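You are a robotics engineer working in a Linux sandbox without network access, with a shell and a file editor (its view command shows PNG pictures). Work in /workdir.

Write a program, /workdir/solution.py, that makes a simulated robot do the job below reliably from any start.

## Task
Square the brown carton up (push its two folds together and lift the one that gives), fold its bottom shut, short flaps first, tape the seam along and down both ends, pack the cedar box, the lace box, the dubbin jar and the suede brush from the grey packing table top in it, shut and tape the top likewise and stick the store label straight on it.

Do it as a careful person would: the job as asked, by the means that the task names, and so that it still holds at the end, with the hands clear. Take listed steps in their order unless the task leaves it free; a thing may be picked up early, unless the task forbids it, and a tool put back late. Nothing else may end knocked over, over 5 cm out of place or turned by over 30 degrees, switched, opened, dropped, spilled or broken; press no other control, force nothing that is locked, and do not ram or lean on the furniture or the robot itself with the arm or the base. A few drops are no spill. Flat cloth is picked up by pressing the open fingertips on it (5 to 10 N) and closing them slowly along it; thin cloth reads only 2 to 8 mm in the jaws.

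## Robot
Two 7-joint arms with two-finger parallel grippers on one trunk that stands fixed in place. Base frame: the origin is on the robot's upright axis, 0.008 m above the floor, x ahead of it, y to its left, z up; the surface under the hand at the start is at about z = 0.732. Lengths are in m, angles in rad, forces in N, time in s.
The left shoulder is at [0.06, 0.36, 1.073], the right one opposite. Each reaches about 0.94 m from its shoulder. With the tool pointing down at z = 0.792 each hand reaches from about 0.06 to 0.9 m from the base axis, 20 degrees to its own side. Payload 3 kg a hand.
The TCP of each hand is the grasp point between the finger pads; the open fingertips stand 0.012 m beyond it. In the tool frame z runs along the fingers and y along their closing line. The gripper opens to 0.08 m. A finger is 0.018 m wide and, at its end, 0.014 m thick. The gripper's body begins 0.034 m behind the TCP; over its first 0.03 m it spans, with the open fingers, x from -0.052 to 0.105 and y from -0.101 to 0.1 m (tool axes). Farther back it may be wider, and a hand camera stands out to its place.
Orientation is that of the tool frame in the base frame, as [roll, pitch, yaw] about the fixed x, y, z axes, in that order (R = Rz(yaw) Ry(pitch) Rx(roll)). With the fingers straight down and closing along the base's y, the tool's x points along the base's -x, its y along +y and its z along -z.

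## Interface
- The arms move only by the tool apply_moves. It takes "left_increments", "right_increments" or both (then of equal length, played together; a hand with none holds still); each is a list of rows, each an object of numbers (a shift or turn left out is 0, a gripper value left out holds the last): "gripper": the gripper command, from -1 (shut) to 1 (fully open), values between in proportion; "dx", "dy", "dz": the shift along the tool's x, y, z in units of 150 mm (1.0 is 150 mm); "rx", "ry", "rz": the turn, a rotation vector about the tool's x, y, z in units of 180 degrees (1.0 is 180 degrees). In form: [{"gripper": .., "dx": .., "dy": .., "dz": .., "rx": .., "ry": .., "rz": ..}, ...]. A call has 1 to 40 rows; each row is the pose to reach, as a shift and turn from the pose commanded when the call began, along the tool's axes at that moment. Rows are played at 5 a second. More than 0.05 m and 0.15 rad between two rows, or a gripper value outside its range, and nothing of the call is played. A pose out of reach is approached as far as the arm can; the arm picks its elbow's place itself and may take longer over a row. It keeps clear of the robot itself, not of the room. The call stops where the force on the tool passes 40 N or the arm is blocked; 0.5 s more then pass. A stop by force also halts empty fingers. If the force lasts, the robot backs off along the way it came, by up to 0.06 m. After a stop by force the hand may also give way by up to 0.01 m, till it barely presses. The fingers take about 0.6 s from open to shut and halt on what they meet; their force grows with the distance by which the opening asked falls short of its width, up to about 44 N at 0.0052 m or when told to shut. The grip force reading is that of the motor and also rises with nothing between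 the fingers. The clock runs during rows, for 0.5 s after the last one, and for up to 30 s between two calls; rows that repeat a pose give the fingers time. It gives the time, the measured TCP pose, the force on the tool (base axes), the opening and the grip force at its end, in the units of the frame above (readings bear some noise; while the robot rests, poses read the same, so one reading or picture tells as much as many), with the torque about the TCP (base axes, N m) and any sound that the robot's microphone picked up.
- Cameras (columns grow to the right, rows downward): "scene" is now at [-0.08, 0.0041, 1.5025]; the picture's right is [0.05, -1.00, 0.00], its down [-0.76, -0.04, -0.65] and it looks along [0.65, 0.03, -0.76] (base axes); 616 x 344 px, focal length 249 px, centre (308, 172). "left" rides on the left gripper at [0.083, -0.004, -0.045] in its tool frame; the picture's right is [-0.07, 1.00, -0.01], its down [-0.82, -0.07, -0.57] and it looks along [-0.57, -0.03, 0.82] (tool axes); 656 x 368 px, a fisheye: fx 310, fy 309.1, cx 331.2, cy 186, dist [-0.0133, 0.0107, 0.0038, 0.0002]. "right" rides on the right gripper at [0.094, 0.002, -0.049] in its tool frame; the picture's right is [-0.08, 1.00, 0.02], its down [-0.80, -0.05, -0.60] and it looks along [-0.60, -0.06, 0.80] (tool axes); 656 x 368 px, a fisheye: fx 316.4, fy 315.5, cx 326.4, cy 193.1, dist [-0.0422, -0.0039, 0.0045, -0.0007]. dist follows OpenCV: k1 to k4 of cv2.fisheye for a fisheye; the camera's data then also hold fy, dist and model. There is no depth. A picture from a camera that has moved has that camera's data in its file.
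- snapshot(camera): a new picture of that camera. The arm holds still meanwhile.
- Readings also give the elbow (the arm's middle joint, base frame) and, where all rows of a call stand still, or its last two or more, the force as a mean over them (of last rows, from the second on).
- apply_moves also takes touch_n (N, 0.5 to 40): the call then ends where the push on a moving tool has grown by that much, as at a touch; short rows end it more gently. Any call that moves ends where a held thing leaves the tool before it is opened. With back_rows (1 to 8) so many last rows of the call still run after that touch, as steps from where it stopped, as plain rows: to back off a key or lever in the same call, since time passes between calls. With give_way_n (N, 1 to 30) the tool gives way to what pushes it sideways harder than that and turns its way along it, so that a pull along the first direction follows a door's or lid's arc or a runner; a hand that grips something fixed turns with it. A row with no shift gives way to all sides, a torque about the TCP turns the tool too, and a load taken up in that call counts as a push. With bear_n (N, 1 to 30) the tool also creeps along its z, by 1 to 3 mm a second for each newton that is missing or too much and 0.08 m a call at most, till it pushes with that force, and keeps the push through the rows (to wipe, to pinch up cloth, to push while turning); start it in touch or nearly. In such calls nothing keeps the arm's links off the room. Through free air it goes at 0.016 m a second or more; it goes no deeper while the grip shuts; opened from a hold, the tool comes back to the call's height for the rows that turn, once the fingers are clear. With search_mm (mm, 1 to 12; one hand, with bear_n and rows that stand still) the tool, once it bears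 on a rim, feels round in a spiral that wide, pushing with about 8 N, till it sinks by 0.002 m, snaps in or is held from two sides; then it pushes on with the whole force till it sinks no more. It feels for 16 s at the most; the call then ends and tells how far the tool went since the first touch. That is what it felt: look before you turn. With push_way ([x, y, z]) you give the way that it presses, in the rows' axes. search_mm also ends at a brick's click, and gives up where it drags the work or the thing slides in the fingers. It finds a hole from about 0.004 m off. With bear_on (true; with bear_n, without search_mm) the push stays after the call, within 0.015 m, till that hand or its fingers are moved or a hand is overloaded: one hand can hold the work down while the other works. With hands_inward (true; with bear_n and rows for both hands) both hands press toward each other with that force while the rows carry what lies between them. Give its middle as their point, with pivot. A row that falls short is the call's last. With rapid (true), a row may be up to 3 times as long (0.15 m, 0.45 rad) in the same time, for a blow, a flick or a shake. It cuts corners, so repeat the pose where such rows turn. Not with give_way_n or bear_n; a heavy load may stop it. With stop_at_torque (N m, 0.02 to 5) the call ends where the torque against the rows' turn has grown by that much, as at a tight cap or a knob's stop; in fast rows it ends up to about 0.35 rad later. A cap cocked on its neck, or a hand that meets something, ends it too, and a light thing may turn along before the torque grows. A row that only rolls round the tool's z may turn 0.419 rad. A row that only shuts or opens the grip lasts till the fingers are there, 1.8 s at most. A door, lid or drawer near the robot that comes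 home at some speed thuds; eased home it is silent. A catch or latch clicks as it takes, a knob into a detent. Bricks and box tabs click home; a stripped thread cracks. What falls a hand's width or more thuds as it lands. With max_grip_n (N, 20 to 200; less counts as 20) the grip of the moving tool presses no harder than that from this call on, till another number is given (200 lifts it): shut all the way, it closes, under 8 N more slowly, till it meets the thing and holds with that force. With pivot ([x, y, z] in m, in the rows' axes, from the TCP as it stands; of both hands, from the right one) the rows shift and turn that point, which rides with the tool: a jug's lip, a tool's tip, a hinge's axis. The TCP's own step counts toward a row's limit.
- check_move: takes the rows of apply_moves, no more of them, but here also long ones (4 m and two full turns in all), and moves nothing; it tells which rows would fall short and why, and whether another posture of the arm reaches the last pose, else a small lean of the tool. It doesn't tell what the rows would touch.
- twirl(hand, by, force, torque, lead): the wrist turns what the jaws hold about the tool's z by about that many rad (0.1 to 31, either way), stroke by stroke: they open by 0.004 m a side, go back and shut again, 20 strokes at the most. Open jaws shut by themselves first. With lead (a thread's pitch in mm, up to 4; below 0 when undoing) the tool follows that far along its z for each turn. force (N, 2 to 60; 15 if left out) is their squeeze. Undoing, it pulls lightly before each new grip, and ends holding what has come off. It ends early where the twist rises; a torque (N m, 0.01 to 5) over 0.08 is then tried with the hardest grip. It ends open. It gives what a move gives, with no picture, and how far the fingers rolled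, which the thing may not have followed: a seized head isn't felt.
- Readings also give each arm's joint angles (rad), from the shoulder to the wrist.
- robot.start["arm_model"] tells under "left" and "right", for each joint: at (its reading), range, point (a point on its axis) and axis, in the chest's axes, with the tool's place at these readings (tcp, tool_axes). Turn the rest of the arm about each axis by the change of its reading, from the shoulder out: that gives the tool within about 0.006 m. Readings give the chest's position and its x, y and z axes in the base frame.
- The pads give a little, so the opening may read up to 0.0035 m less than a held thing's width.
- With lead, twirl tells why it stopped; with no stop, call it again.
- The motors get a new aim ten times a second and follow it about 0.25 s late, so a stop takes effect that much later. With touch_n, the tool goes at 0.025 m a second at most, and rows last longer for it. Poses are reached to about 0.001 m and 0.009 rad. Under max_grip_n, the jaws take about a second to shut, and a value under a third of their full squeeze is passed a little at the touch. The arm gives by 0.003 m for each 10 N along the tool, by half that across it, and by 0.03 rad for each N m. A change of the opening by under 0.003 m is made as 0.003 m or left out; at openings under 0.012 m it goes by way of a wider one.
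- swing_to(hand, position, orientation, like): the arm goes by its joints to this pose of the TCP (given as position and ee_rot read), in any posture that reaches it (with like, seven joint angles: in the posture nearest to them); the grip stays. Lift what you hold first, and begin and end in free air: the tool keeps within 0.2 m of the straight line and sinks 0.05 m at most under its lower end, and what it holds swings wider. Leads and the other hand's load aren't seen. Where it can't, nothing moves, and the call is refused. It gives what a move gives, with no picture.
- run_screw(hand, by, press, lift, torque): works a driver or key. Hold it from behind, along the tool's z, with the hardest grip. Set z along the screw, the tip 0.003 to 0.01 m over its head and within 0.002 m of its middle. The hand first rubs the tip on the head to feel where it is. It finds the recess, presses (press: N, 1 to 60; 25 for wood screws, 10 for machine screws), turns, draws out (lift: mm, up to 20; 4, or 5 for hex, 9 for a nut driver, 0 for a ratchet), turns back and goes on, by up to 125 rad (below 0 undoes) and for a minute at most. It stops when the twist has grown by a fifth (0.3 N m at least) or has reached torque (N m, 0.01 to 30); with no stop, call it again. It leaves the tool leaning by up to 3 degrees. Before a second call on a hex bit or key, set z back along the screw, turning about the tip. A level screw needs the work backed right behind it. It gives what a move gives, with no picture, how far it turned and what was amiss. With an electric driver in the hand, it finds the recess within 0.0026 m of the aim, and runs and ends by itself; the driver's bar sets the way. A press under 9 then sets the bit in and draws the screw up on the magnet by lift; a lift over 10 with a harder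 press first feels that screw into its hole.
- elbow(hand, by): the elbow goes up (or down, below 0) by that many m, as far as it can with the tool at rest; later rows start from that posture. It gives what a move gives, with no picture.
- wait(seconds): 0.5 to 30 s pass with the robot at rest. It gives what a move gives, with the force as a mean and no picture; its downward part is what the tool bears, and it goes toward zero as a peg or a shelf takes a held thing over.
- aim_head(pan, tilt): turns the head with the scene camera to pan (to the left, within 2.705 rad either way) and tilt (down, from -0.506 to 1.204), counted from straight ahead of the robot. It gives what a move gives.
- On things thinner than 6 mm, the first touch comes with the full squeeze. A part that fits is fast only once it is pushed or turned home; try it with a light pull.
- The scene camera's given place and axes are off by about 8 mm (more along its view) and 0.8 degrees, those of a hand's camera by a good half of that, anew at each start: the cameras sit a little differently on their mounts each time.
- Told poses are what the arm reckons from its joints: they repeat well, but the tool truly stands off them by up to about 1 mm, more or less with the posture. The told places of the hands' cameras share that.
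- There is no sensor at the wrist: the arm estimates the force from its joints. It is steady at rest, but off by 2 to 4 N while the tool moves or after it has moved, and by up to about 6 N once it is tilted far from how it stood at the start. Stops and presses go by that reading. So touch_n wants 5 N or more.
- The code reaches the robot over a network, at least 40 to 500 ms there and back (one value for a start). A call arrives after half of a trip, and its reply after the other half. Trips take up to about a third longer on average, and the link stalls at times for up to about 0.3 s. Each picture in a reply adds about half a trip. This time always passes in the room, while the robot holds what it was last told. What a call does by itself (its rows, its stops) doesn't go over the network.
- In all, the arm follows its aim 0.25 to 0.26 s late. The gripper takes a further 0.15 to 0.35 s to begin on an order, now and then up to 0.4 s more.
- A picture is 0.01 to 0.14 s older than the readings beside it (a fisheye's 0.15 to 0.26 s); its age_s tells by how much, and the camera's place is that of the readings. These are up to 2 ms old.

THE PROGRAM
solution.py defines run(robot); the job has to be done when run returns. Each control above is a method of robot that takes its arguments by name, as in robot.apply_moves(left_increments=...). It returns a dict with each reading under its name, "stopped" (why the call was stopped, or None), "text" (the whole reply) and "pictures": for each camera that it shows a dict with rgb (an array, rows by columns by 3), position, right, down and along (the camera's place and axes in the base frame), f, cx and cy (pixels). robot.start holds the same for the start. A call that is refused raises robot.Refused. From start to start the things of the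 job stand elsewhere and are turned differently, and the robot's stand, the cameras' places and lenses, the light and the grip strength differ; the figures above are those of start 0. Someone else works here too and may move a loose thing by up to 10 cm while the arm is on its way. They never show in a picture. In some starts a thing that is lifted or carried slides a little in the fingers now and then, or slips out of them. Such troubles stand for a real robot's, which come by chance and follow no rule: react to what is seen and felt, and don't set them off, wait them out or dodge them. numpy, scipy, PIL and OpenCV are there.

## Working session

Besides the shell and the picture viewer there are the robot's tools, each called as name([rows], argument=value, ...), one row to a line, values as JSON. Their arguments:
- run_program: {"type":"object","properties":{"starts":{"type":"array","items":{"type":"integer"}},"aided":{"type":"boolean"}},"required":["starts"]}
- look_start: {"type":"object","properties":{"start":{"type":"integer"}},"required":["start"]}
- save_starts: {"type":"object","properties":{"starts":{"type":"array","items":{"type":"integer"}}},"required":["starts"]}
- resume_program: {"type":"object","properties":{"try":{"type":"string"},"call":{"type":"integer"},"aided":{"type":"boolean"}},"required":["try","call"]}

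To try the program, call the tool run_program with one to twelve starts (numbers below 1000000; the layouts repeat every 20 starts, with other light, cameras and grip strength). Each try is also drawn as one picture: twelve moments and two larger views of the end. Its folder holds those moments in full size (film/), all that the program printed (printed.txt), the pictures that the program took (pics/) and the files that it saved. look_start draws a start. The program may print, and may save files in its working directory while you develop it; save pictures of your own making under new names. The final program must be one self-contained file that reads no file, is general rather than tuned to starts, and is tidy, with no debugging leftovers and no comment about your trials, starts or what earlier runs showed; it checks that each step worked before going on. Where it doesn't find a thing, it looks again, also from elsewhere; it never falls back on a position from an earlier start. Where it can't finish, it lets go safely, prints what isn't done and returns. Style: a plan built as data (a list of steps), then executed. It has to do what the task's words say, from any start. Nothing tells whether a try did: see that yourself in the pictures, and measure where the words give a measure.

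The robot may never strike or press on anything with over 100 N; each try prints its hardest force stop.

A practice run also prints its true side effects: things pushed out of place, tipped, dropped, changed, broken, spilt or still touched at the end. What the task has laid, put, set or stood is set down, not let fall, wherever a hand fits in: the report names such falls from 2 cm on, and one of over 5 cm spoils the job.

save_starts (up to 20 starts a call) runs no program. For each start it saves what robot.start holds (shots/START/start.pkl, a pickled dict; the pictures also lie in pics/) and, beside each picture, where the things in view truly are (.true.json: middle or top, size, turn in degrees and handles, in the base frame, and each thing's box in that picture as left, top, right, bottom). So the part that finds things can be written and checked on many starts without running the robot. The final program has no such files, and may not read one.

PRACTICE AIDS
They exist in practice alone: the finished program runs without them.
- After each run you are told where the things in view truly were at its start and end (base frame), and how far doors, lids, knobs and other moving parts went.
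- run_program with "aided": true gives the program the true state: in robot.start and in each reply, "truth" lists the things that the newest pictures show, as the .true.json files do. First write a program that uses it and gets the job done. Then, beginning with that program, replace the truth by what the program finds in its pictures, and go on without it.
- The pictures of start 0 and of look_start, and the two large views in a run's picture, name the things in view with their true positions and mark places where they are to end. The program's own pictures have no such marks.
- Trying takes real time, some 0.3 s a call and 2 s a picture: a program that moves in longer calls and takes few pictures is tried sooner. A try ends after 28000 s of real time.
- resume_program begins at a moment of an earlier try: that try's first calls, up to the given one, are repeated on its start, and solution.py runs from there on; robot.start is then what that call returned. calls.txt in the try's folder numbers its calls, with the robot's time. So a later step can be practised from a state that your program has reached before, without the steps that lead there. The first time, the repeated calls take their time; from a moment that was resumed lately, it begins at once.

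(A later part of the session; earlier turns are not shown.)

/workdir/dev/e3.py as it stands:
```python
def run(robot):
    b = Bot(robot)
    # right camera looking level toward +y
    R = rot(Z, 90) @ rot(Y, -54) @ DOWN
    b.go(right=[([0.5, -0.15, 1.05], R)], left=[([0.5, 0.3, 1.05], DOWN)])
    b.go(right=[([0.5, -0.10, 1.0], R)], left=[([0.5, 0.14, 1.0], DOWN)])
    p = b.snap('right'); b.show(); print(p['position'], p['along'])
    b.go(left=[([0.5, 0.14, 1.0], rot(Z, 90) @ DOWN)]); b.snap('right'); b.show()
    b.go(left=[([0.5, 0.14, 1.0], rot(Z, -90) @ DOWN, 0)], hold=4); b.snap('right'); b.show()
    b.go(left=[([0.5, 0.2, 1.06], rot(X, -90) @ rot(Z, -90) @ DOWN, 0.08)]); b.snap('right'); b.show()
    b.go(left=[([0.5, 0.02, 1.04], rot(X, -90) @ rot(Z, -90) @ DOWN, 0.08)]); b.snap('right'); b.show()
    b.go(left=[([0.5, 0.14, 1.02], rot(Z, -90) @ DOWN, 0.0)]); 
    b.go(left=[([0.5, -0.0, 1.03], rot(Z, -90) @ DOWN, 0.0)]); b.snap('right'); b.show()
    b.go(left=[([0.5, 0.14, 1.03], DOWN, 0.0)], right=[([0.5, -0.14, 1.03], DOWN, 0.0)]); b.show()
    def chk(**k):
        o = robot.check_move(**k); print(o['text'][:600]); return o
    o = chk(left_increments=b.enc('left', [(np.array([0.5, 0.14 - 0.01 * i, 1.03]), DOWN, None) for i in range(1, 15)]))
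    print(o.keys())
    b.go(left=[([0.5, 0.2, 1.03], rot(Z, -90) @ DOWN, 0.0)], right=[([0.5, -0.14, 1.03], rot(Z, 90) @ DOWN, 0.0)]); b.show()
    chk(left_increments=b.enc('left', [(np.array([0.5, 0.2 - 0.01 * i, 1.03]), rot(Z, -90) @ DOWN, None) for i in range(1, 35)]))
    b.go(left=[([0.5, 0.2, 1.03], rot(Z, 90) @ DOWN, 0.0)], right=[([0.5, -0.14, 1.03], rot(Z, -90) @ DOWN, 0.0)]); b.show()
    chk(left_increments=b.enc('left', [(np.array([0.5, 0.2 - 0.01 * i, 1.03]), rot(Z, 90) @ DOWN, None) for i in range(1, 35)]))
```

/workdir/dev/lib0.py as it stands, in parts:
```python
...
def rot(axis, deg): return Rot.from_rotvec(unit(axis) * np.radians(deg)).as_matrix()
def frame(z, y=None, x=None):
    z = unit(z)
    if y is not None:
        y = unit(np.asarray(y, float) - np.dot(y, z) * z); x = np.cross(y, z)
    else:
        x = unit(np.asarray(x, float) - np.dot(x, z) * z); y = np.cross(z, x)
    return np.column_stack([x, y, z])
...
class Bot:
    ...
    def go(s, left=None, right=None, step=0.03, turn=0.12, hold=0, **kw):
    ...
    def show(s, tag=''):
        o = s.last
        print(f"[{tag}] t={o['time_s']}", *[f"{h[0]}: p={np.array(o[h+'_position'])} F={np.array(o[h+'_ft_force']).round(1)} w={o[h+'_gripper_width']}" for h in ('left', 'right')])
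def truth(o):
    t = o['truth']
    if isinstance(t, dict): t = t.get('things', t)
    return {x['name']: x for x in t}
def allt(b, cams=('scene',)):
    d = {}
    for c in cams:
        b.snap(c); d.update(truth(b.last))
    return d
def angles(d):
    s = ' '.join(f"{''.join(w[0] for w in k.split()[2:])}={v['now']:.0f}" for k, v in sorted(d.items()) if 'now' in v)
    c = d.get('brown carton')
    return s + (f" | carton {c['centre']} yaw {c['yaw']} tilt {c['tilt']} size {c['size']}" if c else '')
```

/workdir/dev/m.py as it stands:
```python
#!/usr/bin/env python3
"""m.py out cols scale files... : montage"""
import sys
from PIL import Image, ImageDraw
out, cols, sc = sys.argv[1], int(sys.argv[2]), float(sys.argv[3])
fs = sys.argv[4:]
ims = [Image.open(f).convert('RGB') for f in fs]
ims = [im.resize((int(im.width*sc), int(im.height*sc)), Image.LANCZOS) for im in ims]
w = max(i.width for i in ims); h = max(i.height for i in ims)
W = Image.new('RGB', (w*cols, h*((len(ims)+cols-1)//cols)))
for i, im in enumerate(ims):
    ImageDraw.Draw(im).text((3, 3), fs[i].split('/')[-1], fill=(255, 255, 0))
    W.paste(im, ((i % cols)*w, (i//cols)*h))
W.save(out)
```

run_program(starts=[0])

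```text
start 0: the program ran to its end; ended at 41 s after 22 calls; force stops 0; side effects: none; picture: runs/004_start0/film.png
truly, at the start (base frame, m): brown carton middle [0.487, 0.106, 0.734], turned -2.0 degrees; cedar box middle [0.541, 0.416, 0.75], turned -110.0 degrees; brown carton inside top [0.485, 0.061, 0.81], turned -2.0 degrees; lace box middle [0.725, 0.322, 0.745], turned -136.0 degrees; dubbin jar middle [0.53, 0.291, 0.754], turned -115.0 degrees; suede brush middle [0.418, 0.425, 0.748], turned 98.0 degrees; store label middle [0.503, -0.375, 0.807], turned -97.0 degrees; brown carton left top flap middle [0.455, 0.192, 0.74], turned to 0.0 degrees (shut 90.0, open 0.0); brown carton front top flap middle [0.49, 0.194, 0.734], turned to 0.0 degrees (shut 90.0, open 0.0); brown carton left bottom flap middle [0.448, 0.022, 0.74], turned to 0.0 degrees (shut 90.0, open 0.0); brown carton front bottom flap middle [0.483, 0.017, 0.734], turned to 0.0 degrees (shut 90.0, open 0.0); brown carton back top flap middle [0.64, 0.188, 0.743], turned to 0.0 degrees (shut 90.0, open 0.0); brown carton left wall middle [0.452, 0.107, 0.74], turned to 2.0 degrees (shut 90.0, open 0.0); brown carton back bottom flap middle [0.633, 0.01, 0.743], turned to 0.0 degrees (shut 90.0, open 0.0); red tape gun middle [0.563, -0.223, 0.761], turned -9.0 degrees; brown carton back wall middle [0.636, 0.099, 0.743], turned to 178.0 degrees (shut 90.0, open 0.0)
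truly, at the end (base frame, m): brown carton middle [0.487, 0.106, 0.734], turned -2.0 degrees; cedar box middle [0.541, 0.416, 0.75], turned -110.0 degrees; brown carton inside top [0.485, 0.061, 0.81], turned -2.0 degrees; lace box middle [0.725, 0.322, 0.745], turned -136.0 degrees; dubbin jar middle [0.53, 0.291, 0.754], turned -115.0 degrees; suede brush middle [0.418, 0.425, 0.748], turned 98.0 degrees; store label middle [0.503, -0.375, 0.807], turned -97.0 degrees; brown carton left top flap middle [0.455, 0.192, 0.74], turned to 0.0 degrees (shut 90.0, open 0.0); red tape gun middle [0.563, -0.223, 0.761], turned -9.0 degrees; brown carton front top flap middle [0.49, 0.194, 0.734], turned to 0.0 degrees (shut 90.0, open 0.0); brown carton left wall middle [0.452, 0.107, 0.74], turned to 2.0 degrees (shut 90.0, open 0.0); brown carton back top flap middle [0.64, 0.188, 0.743], turned to 0.0 degrees (shut 90.0, open 0.0); brown carton back wall middle [0.636, 0.099, 0.743], turned to 178.0 degrees (shut 90.0, open 0.0); brown carton front bottom flap middle [0.483, 0.017, 0.734], turned to 0.0 degrees (shut 90.0, open 0.0); brown carton left bottom flap middle [0.448, 0.022, 0.74], turned to 0.0 degrees (shut 90.0, open 0.0); brown carton back bottom flap middle [0.633, 0.01, 0.743], turned to 0.0 degrees (shut 90.0, open 0.0)
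truly, parts that move: brown carton left top flap turns from 90 (shut) to 0 (open) degrees: 0 at the start, 0 to 0 on the way, 0 at the end; brown carton front top flap turns from 90 (shut) to 0 (open) degrees: 0 at the start, 0 to 0 on the way, 0 at the end; brown carton left bottom flap turns from 90 (shut) to 0 (open) degrees: 0 at the start, 0 to 0 on the way, 0 at the end; brown carton front bottom flap turns from 90 (shut) to 0 (open) degrees: 0 at the start, 0 to 0 on the way, 0 at the end; brown carton back top flap turns from 90 (shut) to 0 (open) degrees: 0 at the start, 0 to 0 on the way, 0 at the end; brown carton left wall turns from 90 (shut) to 0 (open) degrees: 2 at the start, 2 to 2 on the way, 2 at the end; brown carton back bottom flap turns from 90 (shut) to 0 (open) degrees: 0 at the start, 0 to 0 on the way, 0 at the end; brown carton back wall turns from 90 (shut) to 0 (open) degrees: 178 at the start, 178 to 178 on the way, 178 at the end
[] t=5.5 l: p=[0.4999 0.1399 0.9999] F=[1.3 0.8 0. ] w=0.0801 r: p=[ 0.5002 -0.1007  0.9995] F=[ 2.2 -1.5 -0.8] w=0.0801
[ 0.4986 -0.1951  0.9524] [0.0608 0.9981 0.0124]
[] t=8.9 l: p=[0.4997 0.1402 0.9998] F=[ 0.2  0.6 -0.1] w=0.0801 r: p=[ 0.5    -0.1004  0.9997] F=[ 2.3 -1.4 -0.2] w=0.0801
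[] t=16.3 l: p=[0.4997 0.1401 0.9998] F=[1.6 0.7 0.5] w=0.0 r: p=[ 0.4999 -0.1004  0.9998] F=[ 2.5 -0.9 -1.1] w=0.0801
[] t=19.9 l: p=[0.5002 0.2006 1.061 ] F=[-1.7  2.  -0.2] w=0.0796 r: p=[ 0.4998 -0.1004  0.9999] F=[ 2.8 -1.3  0.4] w=0.0801
[] t=21.9 l: p=[0.5004 0.0198 1.0399] F=[-3.8  2.5  0.1] w=0.0796 r: p=[ 0.4998 -0.1003  0.9999] F=[ 2.8 -1.  -1. ] w=0.0801
[] t=26.9 l: p=[0.5002 0.0001 1.03  ] F=[0.9 1.1 0. ] w=0.0 r: p=[ 0.4997 -0.1002  1.    ] F=[ 2.8 -0.3 -1. ] w=0.0801
[] t=30.7 l: p=[0.5001 0.1405 1.0297] F=[1.5 0.2 0.1] w=0.0 r: p=[ 0.5004 -0.1404  1.0305] F=[ 0.7  0.9 -1.9] w=0.0
every row is in reach
dict_keys(['stopped', 'text', 'every row is in reach', 'pictures'])
[] t=34.1 l: p=[0.5003 0.2001 1.0303] F=[ 1.3  1.2 -0.3] w=0.0 r: p=[ 0.5004 -0.1405  1.0304] F=[ 0.9  0.6 -0.3] w=0.0
left hand would fall short: row 26, 27, 28, 29, 30, 31, 32, 33, 34 (row 26: the arm would meet the other arm; short by 0.012 m and 0.0 rad; no clear posture reaches the last pose from here)
[] t=40.6 l: p=[0.5    0.2001 1.0307] F=[0.6 1.4 0.4] w=0.0 r: p=[ 0.5    -0.1402  1.0302] F=[0.  0.2 0.6] w=0.0
left hand would fall short: row 18, 19, 20, 21, 22, 23, 24, 25, 26, 27, 28, 29, 30, 31, 32, 33, 34 (row 18: the arm would meet the other arm; short by 0.01 m and 0.0 rad; no clear posture reaches the last pose from here)
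```

```bash
cd /workdir; P=runs/004_start0/pics; F=($(ls $P/*right.png)); dev/m.py /tmp/a.png 2 1.4 ${F[@]:1:6}; ls $P
```

```text
000_left.json
000_left.png
000_right.json
000_right.png
000_scene.json
000_scene.png
004_right.json
004_right.png
006_right.json
006_right.png
010_right.json
010_right.png
013_right.json
013_right.png
015_right.json
015_right.png
019_right.json
019_right.png
```

View /tmp/a.png

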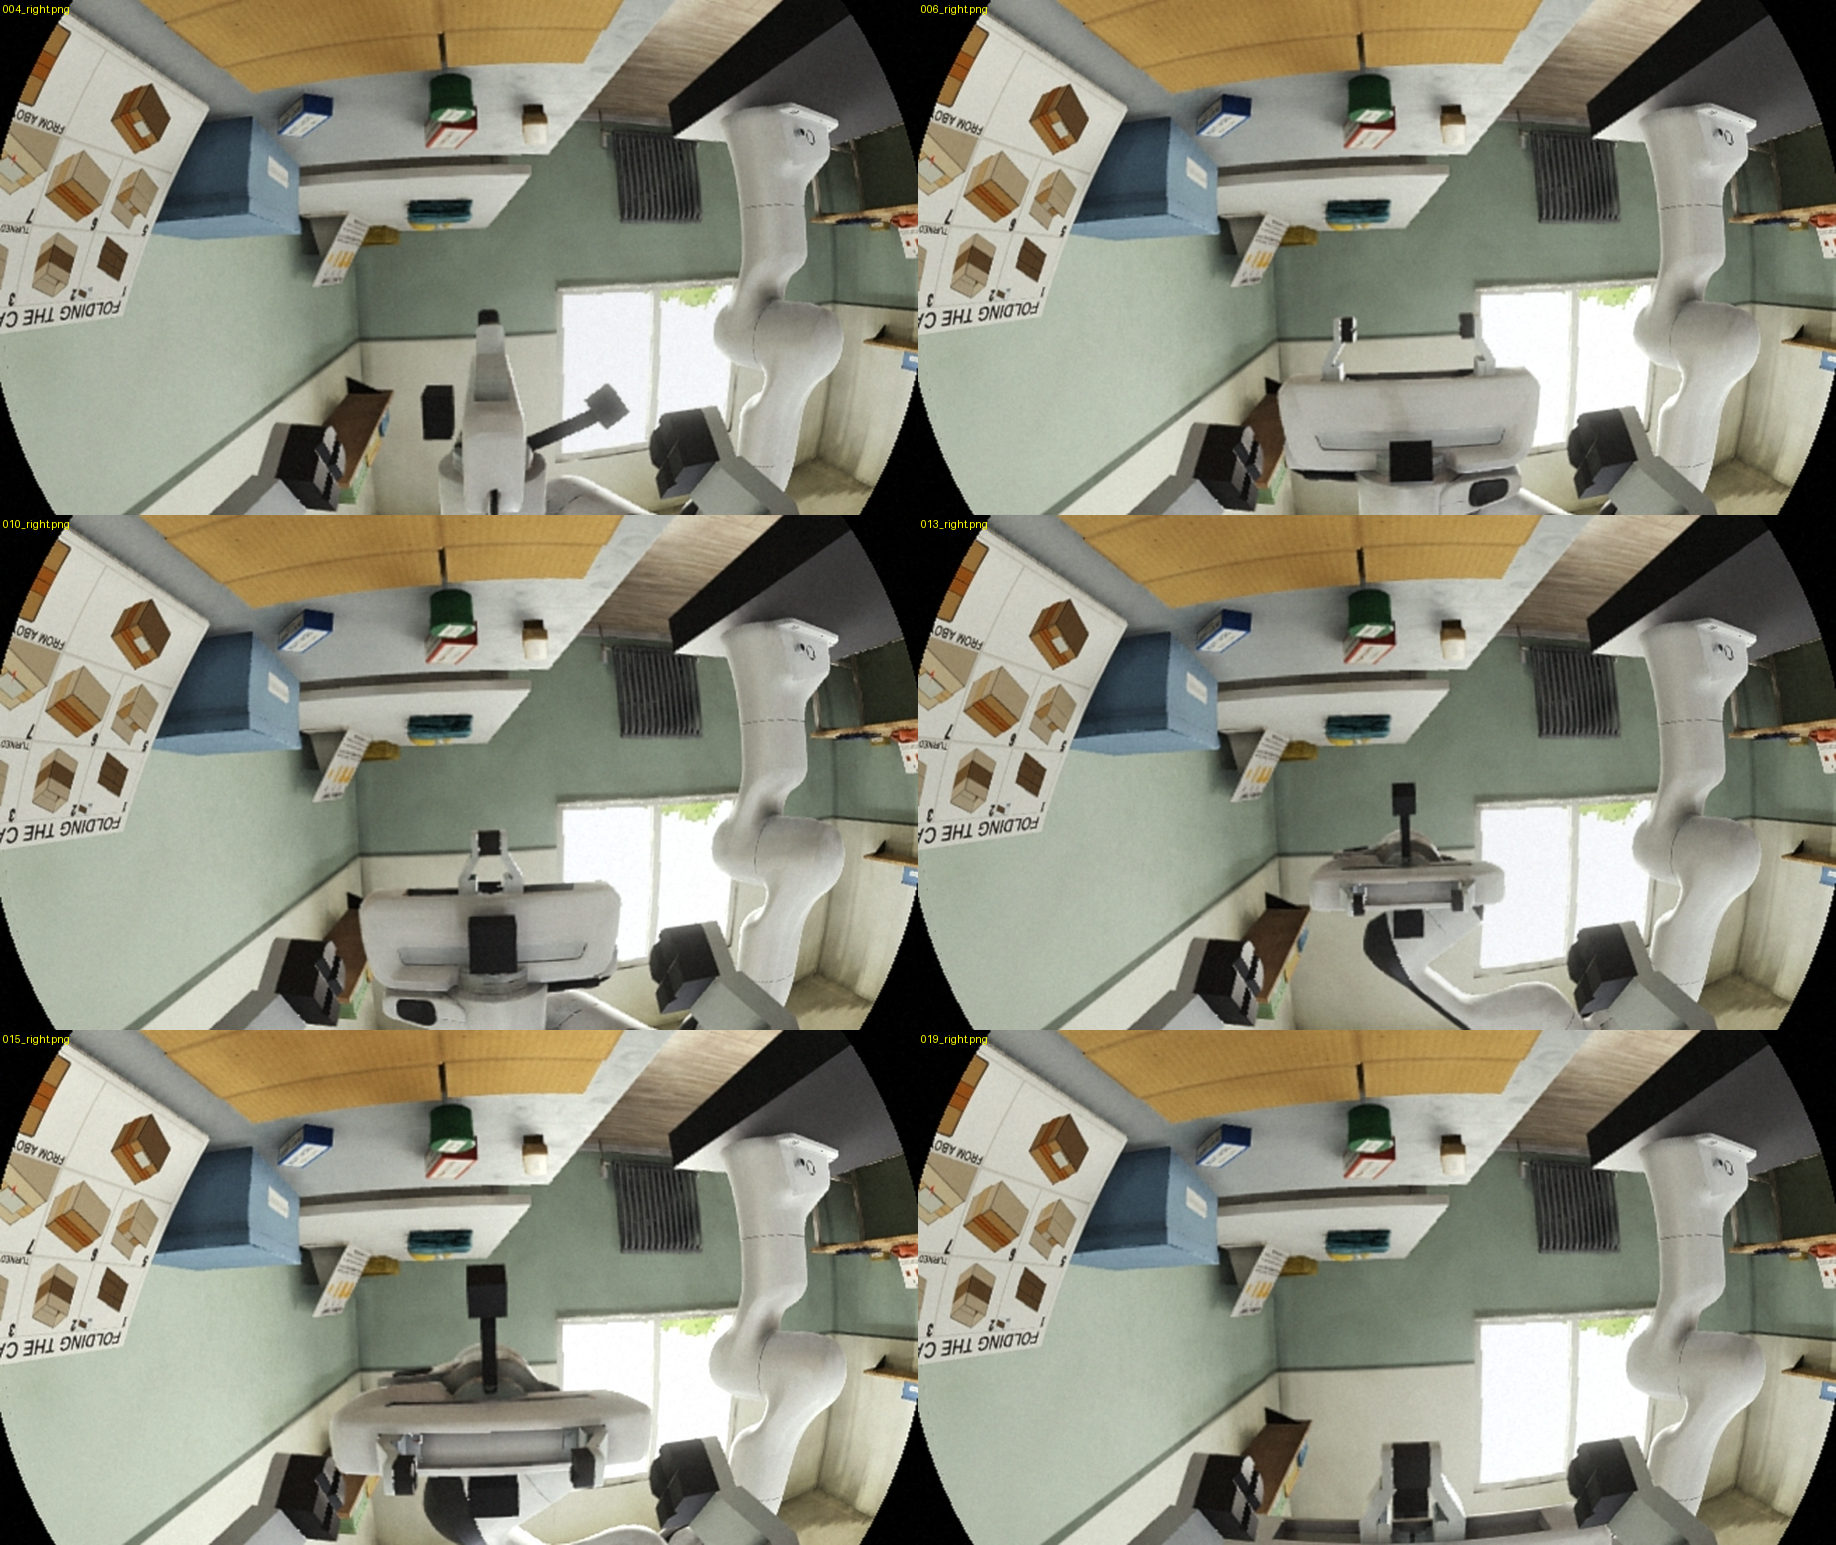

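```bash
cd /workdir/dev && cat > cam.py <<'EOF'
import numpy as np, cv2, json
from PIL import Image
class Cam:
    def __init__(s, d):
        s.rgb = d.get('rgb'); s.p = np.array(d['position'], float)
        s.R = np.array([d['right'], d['down'], d['along']], float)
        s.f = np.array([d['f'], d.get('fy', d['f'])], float); s.c = np.array([d['cx'], d['cy']], float)
        s.k = np.array(d['dist'], float) if 'dist' in d else None
    def px(s, P):
        q = (np.asarray(P, float) - s.p) @ s.R.T
        if s.k is None: return q[..., :2] / q[..., 2:] * s.f + s.c
        r = np.hypot(q[..., 0], q[..., 1]); t = np.arctan2(r, q[..., 2]); t2 = t * t
        d = t * (1 + t2 * (s.k[0] + t2 * (s.k[1] + t2 * (s.k[2] + t2 * s.k[3]))))
        return q[..., :2] * (d / np.maximum(r, 1e-9))[..., None] * s.f + s.c
    def ray(s, uv):
        m = (np.asarray(uv, float) - s.c) / s.f
        if s.k is None: q = np.concatenate([m, np.ones_like(m[..., :1])], -1)
        else:
            d = np.linalg.norm(m, axis=-1); t = d.copy()
            for _ in range(10):
                t2 = t * t; t = d / (1 + t2 * (s.k[0] + t2 * (s.k[1] + t2 * (s.k[2] + t2 * s.k[3]))))
            q = np.concatenate([m * (np.sin(t) / np.maximum(d, 1e-9))[..., None], np.cos(t)[..., None]], -1)
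        q = q @ s.R
        return q / np.linalg.norm(q, axis=-1, keepdims=True)
    def on(s, uv, z):
        r = s.ray(uv); return s.p + r * ((z - s.p[2]) / r[..., 2])[..., None]
def load(f):
    f = f.replace('.png', ''); d = json.load(open(f + '.json')); d['rgb'] = np.array(Image.open(f + '.png').convert('RGB')); return Cam(d)
def ortho(c, o, u, v, ur, vr, res=0.0005, grid=0.01, gamma=1):
    a = np.arange(ur[0], ur[1], res); b = np.arange(vr[1], vr[0], -res)
    P = np.asarray(o) + a[None, :, None] * np.asarray(u) + b[:, None, None] * np.asarray(v)
    m = c.px(P).astype(np.float32)
    im = cv2.remap(c.rgb, m[..., 0], m[..., 1], cv2.INTER_CUBIC)
    if gamma != 1: im = (255 * (im / 255.) ** gamma).astype(np.uint8)
    if grid:
        g = im.copy()
        for k in range(int(np.ceil(ur[0] / grid)), int(ur[1] / grid) + 1):
            x = int(round((k * grid - ur[0]) / res)); cv2.line(g, (x, 0), (x, len(b)), (0, 255, 255) if k % 5 else (255, 0, 255), 1)
        for k in range(int(np.ceil(vr[0] / grid)), int(vr[1] / grid) + 1):
            y = int(round((vr[1] - k * grid) / res)); cv2.line(g, (0, y), (len(a), y), (0, 255, 255) if k % 5 else (255, 0, 255), 1)
        im = cv2.addWeighted(im, 0.75, g, 0.25, 0)
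        for k in range(int(np.ceil(ur[0] / grid)), int(ur[1] / grid) + 1):
            if k % 5 == 0: cv2.putText(im, f'{k*grid*1000:.0f}', (int(round((k * grid - ur[0]) / res)) + 2, 12), 0, 0.45, (255, 255, 0), 1)
        for k in range(int(np.ceil(vr[0] / grid)), int(vr[1] / grid) + 1):
            if k % 5 == 0: cv2.putText(im, f'{k*grid*1000:.0f}', (2, int(round((vr[1] - k * grid) / res)) - 2), 0, 0.45, (255, 255, 0), 1)
    return im
def save(ims, f='/tmp/a.png', cols=None):
    cols = cols or len(ims); w = max(i.shape[1] for i in ims); h = max(i.shape[0] for i in ims)
    W = np.zeros((h * ((len(ims) + cols - 1) // cols), w * cols, 3), np.uint8)
    for i, im in enumerate(ims): W[(i // cols) * h:(i // cols) * h + im.shape[0], (i % cols) * w:(i % cols) * w + im.shape[1]] = im
    Image.fromarray(W).save(f)
EOF
python3 -c "
from cam import *
P='../runs/004_start0/pics/'
a=ortho(load(P+'004_right'),[0.5,0.14,1.0],[-1,0,0],[0,0,1],(-0.12,0.12),(-0.03,0.16),0.0004)
b=ortho(load(P+'006_right'),[0.5,0.14,1.0],[-1,0,0],[0,0,1],(-0.12,0.12),(-0.03,0.16),0.0004)
c=ortho(load(P+'010_right'),[0.5,0.14,1.0],[-1,0,0],[0,0,1],(-0.12,0.12),(-0.03,0.16),0.0004)
d=ortho(load(P+'015_right'),[0.5,0.02+0.05,1.04],[-1,0,0],[0,0,1],(-0.12,0.12),(-0.12,0.07),0.0004)
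save([a,b,c,d],cols=2)
"
```

```text
(no output)
```

View /tmp/a.png

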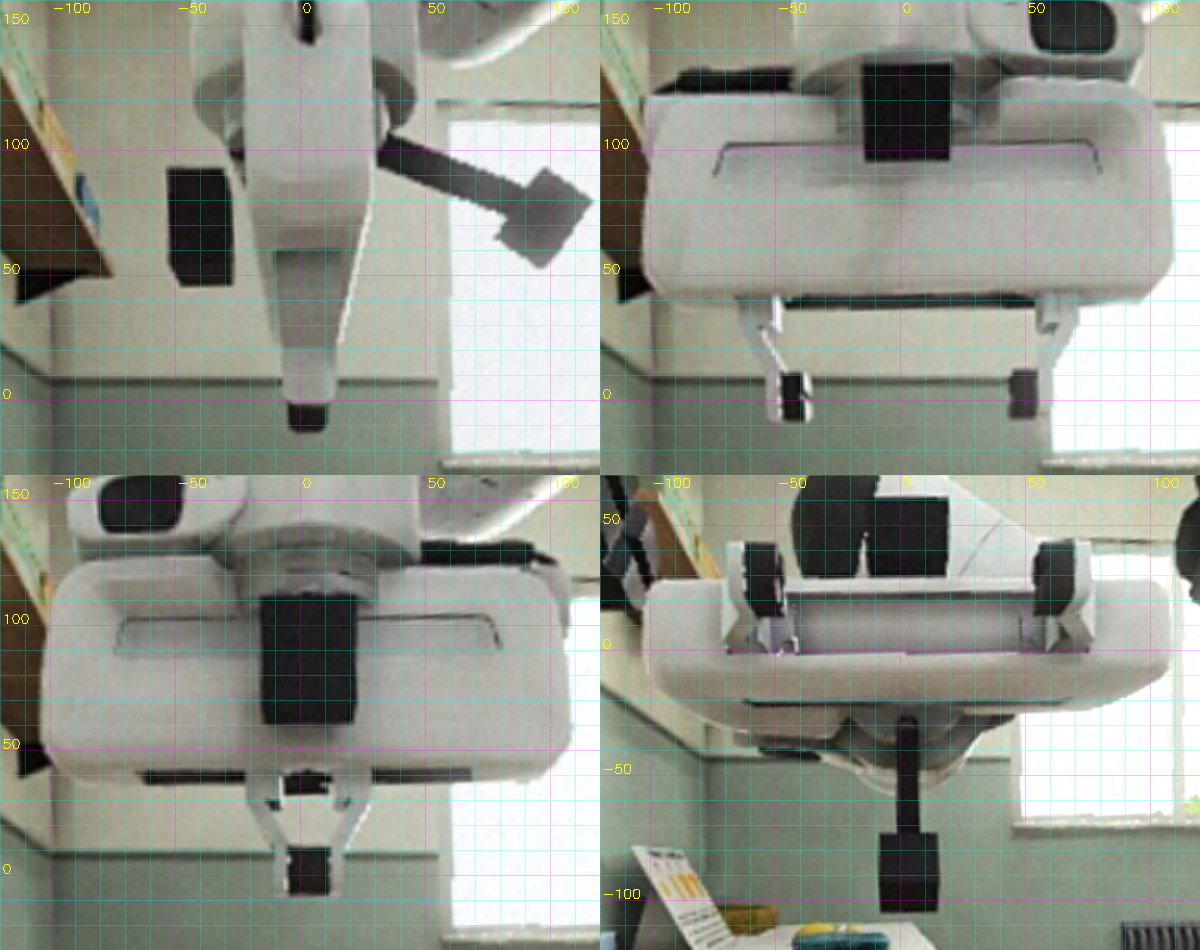

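```bash
cd /workdir/dev
cat > e2.py <<'EOF'
def run(robot):
    b = Bot(robot); T = truth(robot.start)
    c = T['brown carton']; zt = c['foot_top_z'][0]
    u = rot(Z, c['yaw']) @ X; v = np.cross(Z, u)
    A = np.array(c['centre']) - 0.11 * u; A[2] = zt     # fold that stays
    B = A + 0.37 * u
    def RLf(tl): return frame(u * np.sin(np.radians(tl)) - Z * np.cos(np.radians(tl)), x=u + 0.01 * Z)
    def RRf(tl): return frame(-u * np.sin(np.radians(tl)) - Z * np.cos(np.radians(tl)), x=-u + 0.01 * Z)
    RL, RR = RLf(30), RRf(30)
    def tcp(tip, R): return tip - 0.012 * R[:, 2]
    h = 0.007
    b.go(left=[(tcp(A - 0.03 * u + 0.12 * Z, RL), RL, 0)], right=[(tcp(B + 0.03 * u + 0.12 * Z, RR), RR, 0)]); b.show('above')
    b.go(left=[(tcp(A - 0.02 * u + h * Z, RL), RL, 0)], right=[(tcp(B + 0.02 * u + h * Z, RR), RR, 0)], step=0.015); b.show('down')
    b.go(left=[(tcp(A - 0.007 * u + h * Z, RL), RL, 0)], right=[(tcp(B + 0.007 * u + h * Z, RR), RR, 0)], step=0.005, hold=2); b.show('in')
    print(angles(allt(b, ('scene', 'left', 'right'))))
    for d, z in ((0.004, 0), (0.001, 0), (-0.002, 0), (-0.003, 0.01), (-0.005, 0.02), (-0.01, 0.04), (-0.025, 0.06), (-0.05, 0.08), (-0.08, 0.09)):
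        b.go(right=[(tcp(B + d * u + (h + z) * Z, RR), RR, 0)], step=0.005, hold=2); b.show(f'{d} {z}')
        print('     ', angles(allt(b)))
    allt(b, ('left', 'right'))
    b.go(right=[(tcp(B - 0.02 * u + 0.09 * Z, RR), RR, 0)], step=0.01, hold=5); b.show('back')
    print('     ', angles(allt(b)))
    robot.wait(seconds=10)
    print('     ', angles(allt(b)))
EOF
cat lib0.py e2.py > ../solution.py
```

```text
(no output)
```

run_program(starts=[9], aided=true)

```text
start 9: the program ran to its end; ended at 38 s after 30 calls; force stops 0; side effects: kit carton left is still touched; picture: runs/005_start9/film.png
truly, at the start (base frame, m): brown carton middle [0.39, 0.039, 0.735], turned -78.0 degrees; cedar box middle [0.634, 0.083, 0.751], turned 39.0 degrees; brown carton inside top [0.346, 0.03, 0.812], turned -78.0 degrees; lace box middle [0.626, 0.29, 0.746], turned 1.0 degrees; dubbin jar middle [0.602, -0.054, 0.755], turned -179.0 degrees; suede brush middle [0.462, 0.365, 0.749], turned -175.0 degrees; store label middle [0.467, -0.526, 0.808], turned -121.0 degrees; brown carton back top flap middle [0.507, -0.09, 0.744], turned to 0.0 degrees (shut 90.0, open 0.0); brown carton back wall middle [0.42, -0.108, 0.744], turned to 178.0 degrees (shut 90.0, open 0.0); red tape gun middle [0.517, -0.351, 0.762], turned -29.0 degrees; brown carton back bottom flap middle [0.333, -0.126, 0.744], turned to 0.0 degrees (shut 90.0, open 0.0); store box lid middle [0.867, 0.328, 0.86], turned -92.0 degrees; brown carton front top flap middle [0.477, 0.057, 0.735], turned to 0.0 degrees (shut 90.0, open 0.0); brown carton left top flap middle [0.466, 0.09, 0.741], turned to 0.0 degrees (shut 90.0, open 0.0); brown carton left wall middle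 [0.383, 0.073, 0.741], turned to 2.0 degrees (shut 90.0, open 0.0); store box middle [0.867, 0.328, 0.801], turned -92.0 degrees
truly, at the end (base frame, m): brown carton middle [0.388, 0.046, 0.735], turned -78.0 degrees; cedar box middle [0.634, 0.083, 0.751], turned 39.0 degrees; brown carton inside top [0.345, 0.037, 0.812], turned -78.0 degrees; lace box middle [0.626, 0.29, 0.746], turned 1.0 degrees; dubbin jar middle [0.602, -0.054, 0.755], turned -179.0 degrees; suede brush middle [0.462, 0.365, 0.749], turned -175.0 degrees; store label middle [0.467, -0.526, 0.808], turned -121.0 degrees; brown carton left wall middle [0.381, 0.081, 0.741], turned to 2.0 degrees (shut 90.0, open 0.0); brown carton left bottom flap middle [0.298, 0.063, 0.741], turned to 0.0 degrees (shut 90.0, open 0.0); brown carton left top flap middle [0.464, 0.098, 0.741], turned to 0.0 degrees (shut 90.0, open 0.0); brown carton back wall middle [0.419, -0.1, 0.744], turned to 178.0 degrees (shut 90.0, open 0.0); brown carton front bottom flap middle [0.301, 0.028, 0.735], turned to 0.0 degrees (shut 90.0, open 0.0); brown carton front top flap middle [0.475, 0.065, 0.735], turned to 0.0 degrees (shut 90.0, open 0.0); brown carton back top flap middle [0.506, -0.082, 0.744], turned to 0.0 degrees (shut 90.0, open 0.0); brown carton back bottom flap middle [0.332, -0.118, 0.744], turned to 0.0 degrees (shut 90.0, open 0.0); red tape gun middle [0.509, -0.351, 0.762], turned -37.0 degrees
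truly, parts that move: brown carton back top flap turns from 90 (shut) to 0 (open) degrees: 0 at the start, 0 to 0 on the way, 0 at the end; brown carton back wall turns from 90 (shut) to 0 (open) degrees: 178 at the start, 178 to 178 on the way, 178 at the end; brown carton back bottom flap turns from 90 (shut) to 0 (open) degrees: 0 at the start, 0 to 0 on the way, 0 at the end; brown carton front top flap turns from 90 (shut) to 0 (open) degrees: 0 at the start, 0 to 0 on the way, 0 at the end; brown carton left top flap turns from 90 (shut) to 0 (open) degrees: 0 at the start, 0 to 0 on the way, 0 at the end; brown carton left wall turns from 90 (shut) to 0 (open) degrees: 2 at the start, 2 to 2 on the way, 2 at the end; brown carton left bottom flap turns from 90 (shut) to 0 (open) degrees: 0 at the start, 0 to 0 on the way, 0 at the end; brown carton front bottom flap turns from 90 (shut) to 0 (open) degrees: 0 at the start, 0 to 0 on the way, 0 at the end
n [0.389, 0.041, 0.735] yaw -78.0 tilt 0 size [0.22, 0.101, 0.004]
[0.001 0] t=10.4 l: p=[0.3641 0.1595 0.7507] F=[ 1.  -0.3  0.5] w=0.0 r: p=[ 0.4451 -0.2221  0.7507] F=[ 2.8 -1.2  1.5] w=0.0
      bbf=0 btf=0 bw=178 fbf=0 ftf=0 lbf=0 ltf=0 lw=2 | carton [0.388, 0.044, 0.735] yaw -78.0 tilt 0 size [0.22, 0.101, 0.004]
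[-0.002 0] t=11.7 l: p=[0.3641 0.1595 0.7509] F=[ 0.8 -0.3  0.9] w=0.0 r: p=[ 0.4453 -0.2196  0.7508] F=[ 2.5 -2.5  1.2] w=0.0
      bbf=0 btf=0 bw=178 fbf=0 ftf=0 lbf=0 ltf=0 lw=2 | carton [0.388, 0.047, 0.735] yaw -78.0 tilt 0 size [0.22, 0.101, 0.004]
[-0.003 0.01] t=13.4 l: p=[0.3641 0.1595 0.7509] F=[ 0.6 -0.2  1.1] w=0.0 r: p=[ 0.4451 -0.2177  0.7605] F=[ 1.6 -0.3 -0.9] w=0.0
      bbf=0 btf=0 bw=178 fbf=0 ftf=0 lbf=0 ltf=0 lw=2 | carton [0.388, 0.047, 0.735] yaw -78.0 tilt 0 size [0.22, 0.101, 0.004]
[-0.005 0.02] t=15.1 l: p=[0.3641 0.1595 0.7509] F=[ 0.8 -0.6  1. ] w=0.0 r: p=[ 0.4441 -0.2167  0.7704] F=[ 1.9  0.2 -1.4] w=0.0
      bbf=0 btf=0 bw=178 fbf=0 ftf=0 lbf=0 ltf=0 lw=2 | carton [0.388, 0.047, 0.735] yaw -78.0 tilt 0 size [0.22, 0.101, 0.004]
[-0.01 0.04] t=17.1 l: p=[0.3641 0.1595 0.7508] F=[ 0.8 -0.5  0.9] w=0.0 r: p=[ 0.4433 -0.212   0.7903] F=[ 2.4 -0.3 -2.8] w=0.0
      bbf=0 btf=0 bw=178 fbf=0 ftf=0 lbf=0 ltf=0 lw=2 | carton [0.388, 0.047, 0.735] yaw -78.0 tilt 0 size [0.22, 0.101, 0.004]
[-0.025 0.06] t=19.2 l: p=[0.3641 0.1595 0.7508] F=[ 0.6 -0.9  1. ] w=0.0 r: p=[ 0.4399 -0.1968  0.8102] F=[ 1.6 -0.6 -2.4] w=0.0
      bbf=0 btf=0 bw=178 fbf=0 ftf=0 lbf=0 ltf=0 lw=2 | carton [0.388, 0.047, 0.735] yaw -78.0 tilt 0 size [0.22, 0.101, 0.004]
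[-0.05 0.08] t=21.7 l: p=[0.3641 0.1595 0.7508] F=[ 0.8 -0.9  0.6] w=0.0 r: p=[ 0.4347 -0.172   0.8305] F=[ 1.9 -1.2 -1.8] w=0.0
      bbf=0 btf=0 bw=178 fbf=0 ftf=0 lbf=0 ltf=0 lw=2 | carton [0.388, 0.047, 0.735] yaw -78.0 tilt 0 size [0.22, 0.101, 0.004]
[-0.08 0.09] t=24.2 l: p=[0.3641 0.1595 0.7508] F=[ 0.8 -0.9  0.6] w=0.0 r: p=[ 0.4286 -0.1427  0.8407] F=[ 1.7 -1.1 -2.2] w=0.0
      bbf=0 btf=0 bw=178 fbf=0 ftf=0 lbf=0 ltf=0 lw=2 | carton [0.388, 0.046, 0.735] yaw -78.0 tilt 0 size [0.22, 0.101, 0.004]
[back] t=27.6 l: p=[0.3641 0.1595 0.7508] F=[ 0.8 -0.8  0.4] w=0.0 r: p=[ 0.4413 -0.2013  0.8333] F=[ 2.3 -0.2 -0.8] w=0.0
      bbf=0 btf=0 bw=178 fbf=0 ftf=0 lbf=0 ltf=0 lw=2 | carton [0.388, 0.046, 0.735] yaw -78.0 tilt 0 size [0.22, 0.101, 0.004]
      bbf=0 btf=0 bw=178 fbf=0 ftf=0 lbf=0 ltf=0 lw=2 | carton [0.388, 0.046, 0.735] yaw -78.0 tilt 0 size [0.22, 0.101, 0.004]
```

```bash
cd /workdir/dev && python3 - <<'EOF'
s=open('e2.py').read()
s=s.replace("((0.004, 0), (0.001, 0), (-0.002, 0), (-0.003, 0.01), (-0.005, 0.02), (-0.01, 0.04), (-0.025, 0.06), (-0.05, 0.08), (-0.08, 0.09))","((-0.002, 0), (-0.004, 0), (-0.006, 0), (-0.008, 0.0),(-0.008, 0.005), (-0.009, 0.015), (-0.012, 0.03), (-0.022, 0.05), (-0.04, 0.07), (-0.08, 0.09))")
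s=s.replace("b.show(f'{d} {z}')\n        print('     ', angles(allt(b)))","print(d, z, b.last['left_ft_force'], b.last['right_ft_force'], ang(b))")
s=s.replace("print('     ', angles(allt(b)))","print(ang(b))").replace("print(angles(allt(b, ('scene', 'left', 'right'))))","")
s=s.replace("RLf(30), RRf(30)","RLf(30), RRf(20)")
open('e2.py','w').write(s)
open('lib0.py','a').write('''
def ang(b, cams=('scene',)):
    d = allt(b, cams)
    s = ' '.join(f"{''.join(w[0] for w in k.split()[2:])}={v['now']:.0f}" for k, v in sorted(d.items()) if 'now' in v and v['now'] != 0)
    c = d.get('brown carton')
    return s + (f" | {c['centre']} yaw {c['yaw']:.0f} tilt {c['tilt']}" if c else '')
''')
EOF
cat lib0.py e2.py > ../solution.py
```

```text
(no output)
```

run_program(starts=[9], aided=true)

```text
start 9: the program ran to its end; ended at 39 s after 29 calls; force stops 0; side effects: kit carton left is still touched; picture: runs/006_start9/film.png
truly, at the start (base frame, m): brown carton middle [0.39, 0.039, 0.735], turned -78.0 degrees; cedar box middle [0.634, 0.083, 0.751], turned 39.0 degrees; brown carton inside top [0.346, 0.03, 0.812], turned -78.0 degrees; lace box middle [0.626, 0.29, 0.746], turned 1.0 degrees; dubbin jar middle [0.602, -0.054, 0.755], turned -179.0 degrees; suede brush middle [0.462, 0.365, 0.749], turned -175.0 degrees; store label middle [0.467, -0.526, 0.808], turned -121.0 degrees; brown carton back top flap middle [0.507, -0.09, 0.744], turned to 0.0 degrees (shut 90.0, open 0.0); brown carton back wall middle [0.42, -0.108, 0.744], turned to 178.0 degrees (shut 90.0, open 0.0); red tape gun middle [0.517, -0.351, 0.762], turned -29.0 degrees; brown carton back bottom flap middle [0.333, -0.126, 0.744], turned to 0.0 degrees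 (shut 90.0, open 0.0); store box lid middle [0.867, 0.328, 0.86], turned -92.0 degrees; brown carton front top flap middle [0.477, 0.057, 0.735], turned to 0.0 degrees (shut 90.0, open 0.0); brown carton left top flap middle [0.466, 0.09, 0.741], turned to 0.0 degrees (shut 90.0, open 0.0); brown carton left wall middle [0.383, 0.073, 0.741], turned to 2.0 degrees (shut 90.0, open 0.0); store box middle [0.867, 0.328, 0.801], turned -92.0 degrees
truly, at the end (base frame, m): cedar box middle [0.634, 0.083, 0.751], turned 39.0 degrees; brown carton inside top [0.344, 0.038, 0.812], turned -78.0 degrees; lace box middle [0.626, 0.29, 0.746], turned 1.0 degrees; dubbin jar middle [0.602, -0.054, 0.755], turned -179.0 degrees; suede brush middle [0.462, 0.365, 0.749], turned -175.0 degrees; store label middle [0.467, -0.526, 0.808], turned -121.0 degrees; brown carton left wall middle [0.38, 0.082, 0.741], turned to 2.0 degrees (shut 90.0, open 0.0); brown carton left top flap middle [0.463, 0.099, 0.741], turned to 0.0 degrees (shut 90.0, open 0.0); brown carton left bottom flap middle [0.297, 0.064, 0.741], turned to 0.0 degrees (shut 90.0, open 0.0); brown carton back wall middle [0.418, -0.099, 0.744], turned to 178.0 degrees (shut 90.0, open 0.0); brown carton front top flap middle [0.474, 0.066, 0.735], turned to 0.0 degrees (shut 90.0, open 0.0); brown carton front bottom flap middle [0.301, 0.029, 0.735], turned to 0.0 degrees (shut 90.0, open 0.0); brown carton back top flap middle [0.505, -0.081, 0.744], turned to 0.0 degrees (shut 90.0, open 0.0); brown carton back bottom flap middle [0.331, -0.118, 0.744], turned to 0.0 degrees (shut 90.0, open 0.0); red tape gun middle [0.517, -0.351, 0.762], turned -29.0 degrees; label feeder middle [0.5, -0.545, 0.771],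 turned -121.0 degrees
truly, parts that move: brown carton back top flap turns from 90 (shut) to 0 (open) degrees: 0 at the start, 0 to 0 on the way, 0 at the end; brown carton back wall turns from 90 (shut) to 0 (open) degrees: 178 at the start, 178 to 178 on the way, 178 at the end; brown carton back bottom flap turns from 90 (shut) to 0 (open) degrees: 0 at the start, 0 to 0 on the way, 0 at the end; brown carton front top flap turns from 90 (shut) to 0 (open) degrees: 0 at the start, 0 to 0 on the way, 0 at the end; brown carton left top flap turns from 90 (shut) to 0 (open) degrees: 0 at the start, 0 to 0 on the way, 0 at the end; brown carton left wall turns from 90 (shut) to 0 (open) degrees: 2 at the start, 2 to 2 on the way, 2 at the end; brown carton left bottom flap turns from 90 (shut) to 0 (open) degrees: 0 at the start, 0 to 0 on the way, 0 at the end; brown carton front bottom flap turns from 90 (shut) to 0 (open) degrees: 0 at the start, 0 to 0 on the way, 0 at the end
[above] t=4.0 l: p=[0.3595 0.1816 0.8638] F=[ 1.5  0.  -0.7] w=0.0 r: p=[ 0.4513 -0.2489  0.8639] F=[ 1.2  0.7 -1.1] w=0.0
[down] t=6.2 l: p=[0.3621 0.1718 0.7507] F=[-0.2 -2.8  0.4] w=0.0 r: p=[ 0.4493 -0.2394  0.7517] F=[-0.1  0.1  0. ] w=0.0
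[in] t=7.8 l: p=[0.3642 0.1591 0.7502] F=[ 0.2 -0.7 -0.1] w=0.0 r: p=[ 0.4463 -0.2269  0.751 ] F=[ 0.8 -1.5 -0.7] w=0.0
-0.002 0 [-0.2, 1.0, 0.7] [1.0, -4.8, -0.9] bw=178 lw=2 | [0.387, 0.046, 0.735] yaw -78 tilt 0
-0.004 0 [-0.2, 2.5, 1.8] [2.5, -6.4, -0.4] bw=178 lw=2 | [0.387, 0.048, 0.735] yaw -78 tilt 0
-0.006 0 [-0.6, 3.5, 2.3] [2.6, -6.9, -0.6] bw=178 lw=2 | [0.387, 0.048, 0.735] yaw -78 tilt 0
-0.008 0.0 [-0.9, 5.3, 3.0] [2.9, -9.2, -0.2] bw=178 lw=2 | [0.387, 0.05, 0.735] yaw -78 tilt 0
-0.008 0.005 [0.3, 0.9, 4.0] [0.2, -1.0, -0.9] bw=178 lw=2 | [0.387, 0.047, 0.735] yaw -78 tilt 0
-0.009 0.015 [0.5, 0.5, 4.0] [1.6, -0.3, -2.6] bw=178 lw=2 | [0.387, 0.047, 0.735] yaw -78 tilt 0
-0.012 0.03 [0.4, 0.5, 4.2] [2.7, -0.1, -2.0] bw=178 lw=2 | [0.387, 0.047, 0.735] yaw -78 tilt 0
-0.022 0.05 [0.6, 0.4, 4.2] [0.8, 0.0, -1.4] bw=178 lw=2 | [0.387, 0.047, 0.735] yaw -78 tilt 0
-0.04 0.07 [0.7, 0.0, 4.1] [0.9, -0.8, -1.7] bw=178 lw=2 | [0.387, 0.047, 0.735] yaw -78 tilt 0
-0.08 0.09 [0.6, 0.0, 4.3] [1.9, -1.6, -1.7] bw=178 lw=2 | [0.387, 0.047, 0.735] yaw -78 tilt 0
[back] t=28.6 l: p=[0.3643 0.159  0.7514] F=[ 0.6 -0.2  4.3] w=0.0 r: p=[ 0.4409 -0.2002  0.8342] F=[-0.1  1.1 -0.7] w=0.0
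bw=178 lw=2
bw=178 lw=2
```

```bash
cd /workdir/dev && cat > e2.py <<'EOF'
def run(robot):
    b = Bot(robot); T = truth(robot.start)
    c = T['brown carton']; zt = c['foot_top_z'][0]
    u = rot(Z, c['yaw']) @ X; v = np.cross(Z, u)
    A = np.array(c['centre']) - 0.11 * u; A[2] = zt     # fold that stays
    B = A + 0.37 * u
    def RLf(tl): return frame(u * np.sin(np.radians(tl)) - Z * np.cos(np.radians(tl)), x=-u)
    def RRf(tl): return frame(-u * np.sin(np.radians(tl)) - Z * np.cos(np.radians(tl)), x=u)
    RL, RR = RLf(0), RRf(0)
    def tcp(tip, R): return tip - 0.012 * R[:, 2]
    h = 0.0
    b.go(left=[(tcp(A - 0.03 * u + 0.12 * Z, RL), RL, 0)], right=[(tcp(B + 0.03 * u + 0.12 * Z, RR), RR, 0)]); b.show('above')
    b.go(left=[(tcp(A - 0.02 * u + h * Z, RL), RL, 0)], right=[(tcp(B + 0.02 * u + h * Z, RR), RR, 0)], step=0.015); b.show('down')
    b.go(left=[(tcp(A - 0.010 * u + h * Z, RL), RL, 0)], right=[(tcp(B + 0.010 * u + h * Z, RR), RR, 0)], step=0.005, hold=2); b.show('in')
    for d, z in ((0.006, 0), (0.004, 0), (0.002, 0), (0.0, 0.0),(0.0, 0.005), (-0.001, 0.015), (-0.004, 0.03), (-0.012, 0.05), (-0.025, 0.07), (-0.05, 0.08)):
        b.go(right=[(tcp(B + d * u + (h + z) * Z, RR), RR, 0)], step=0.005, hold=2); print(d, z, b.last['left_ft_force'], b.last['right_ft_force'], ang(b))
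    allt(b, ('left', 'right'))
    b.go(right=[(tcp(B + 0.02 * u + 0.09 * Z, RR), RR, 0)], step=0.01, hold=5); b.show('back')
    print(ang(b))
    robot.wait(seconds=10)
    print(ang(b))
EOF
cat lib0.py e2.py > ../solution.py
```

```text
(no output)
```

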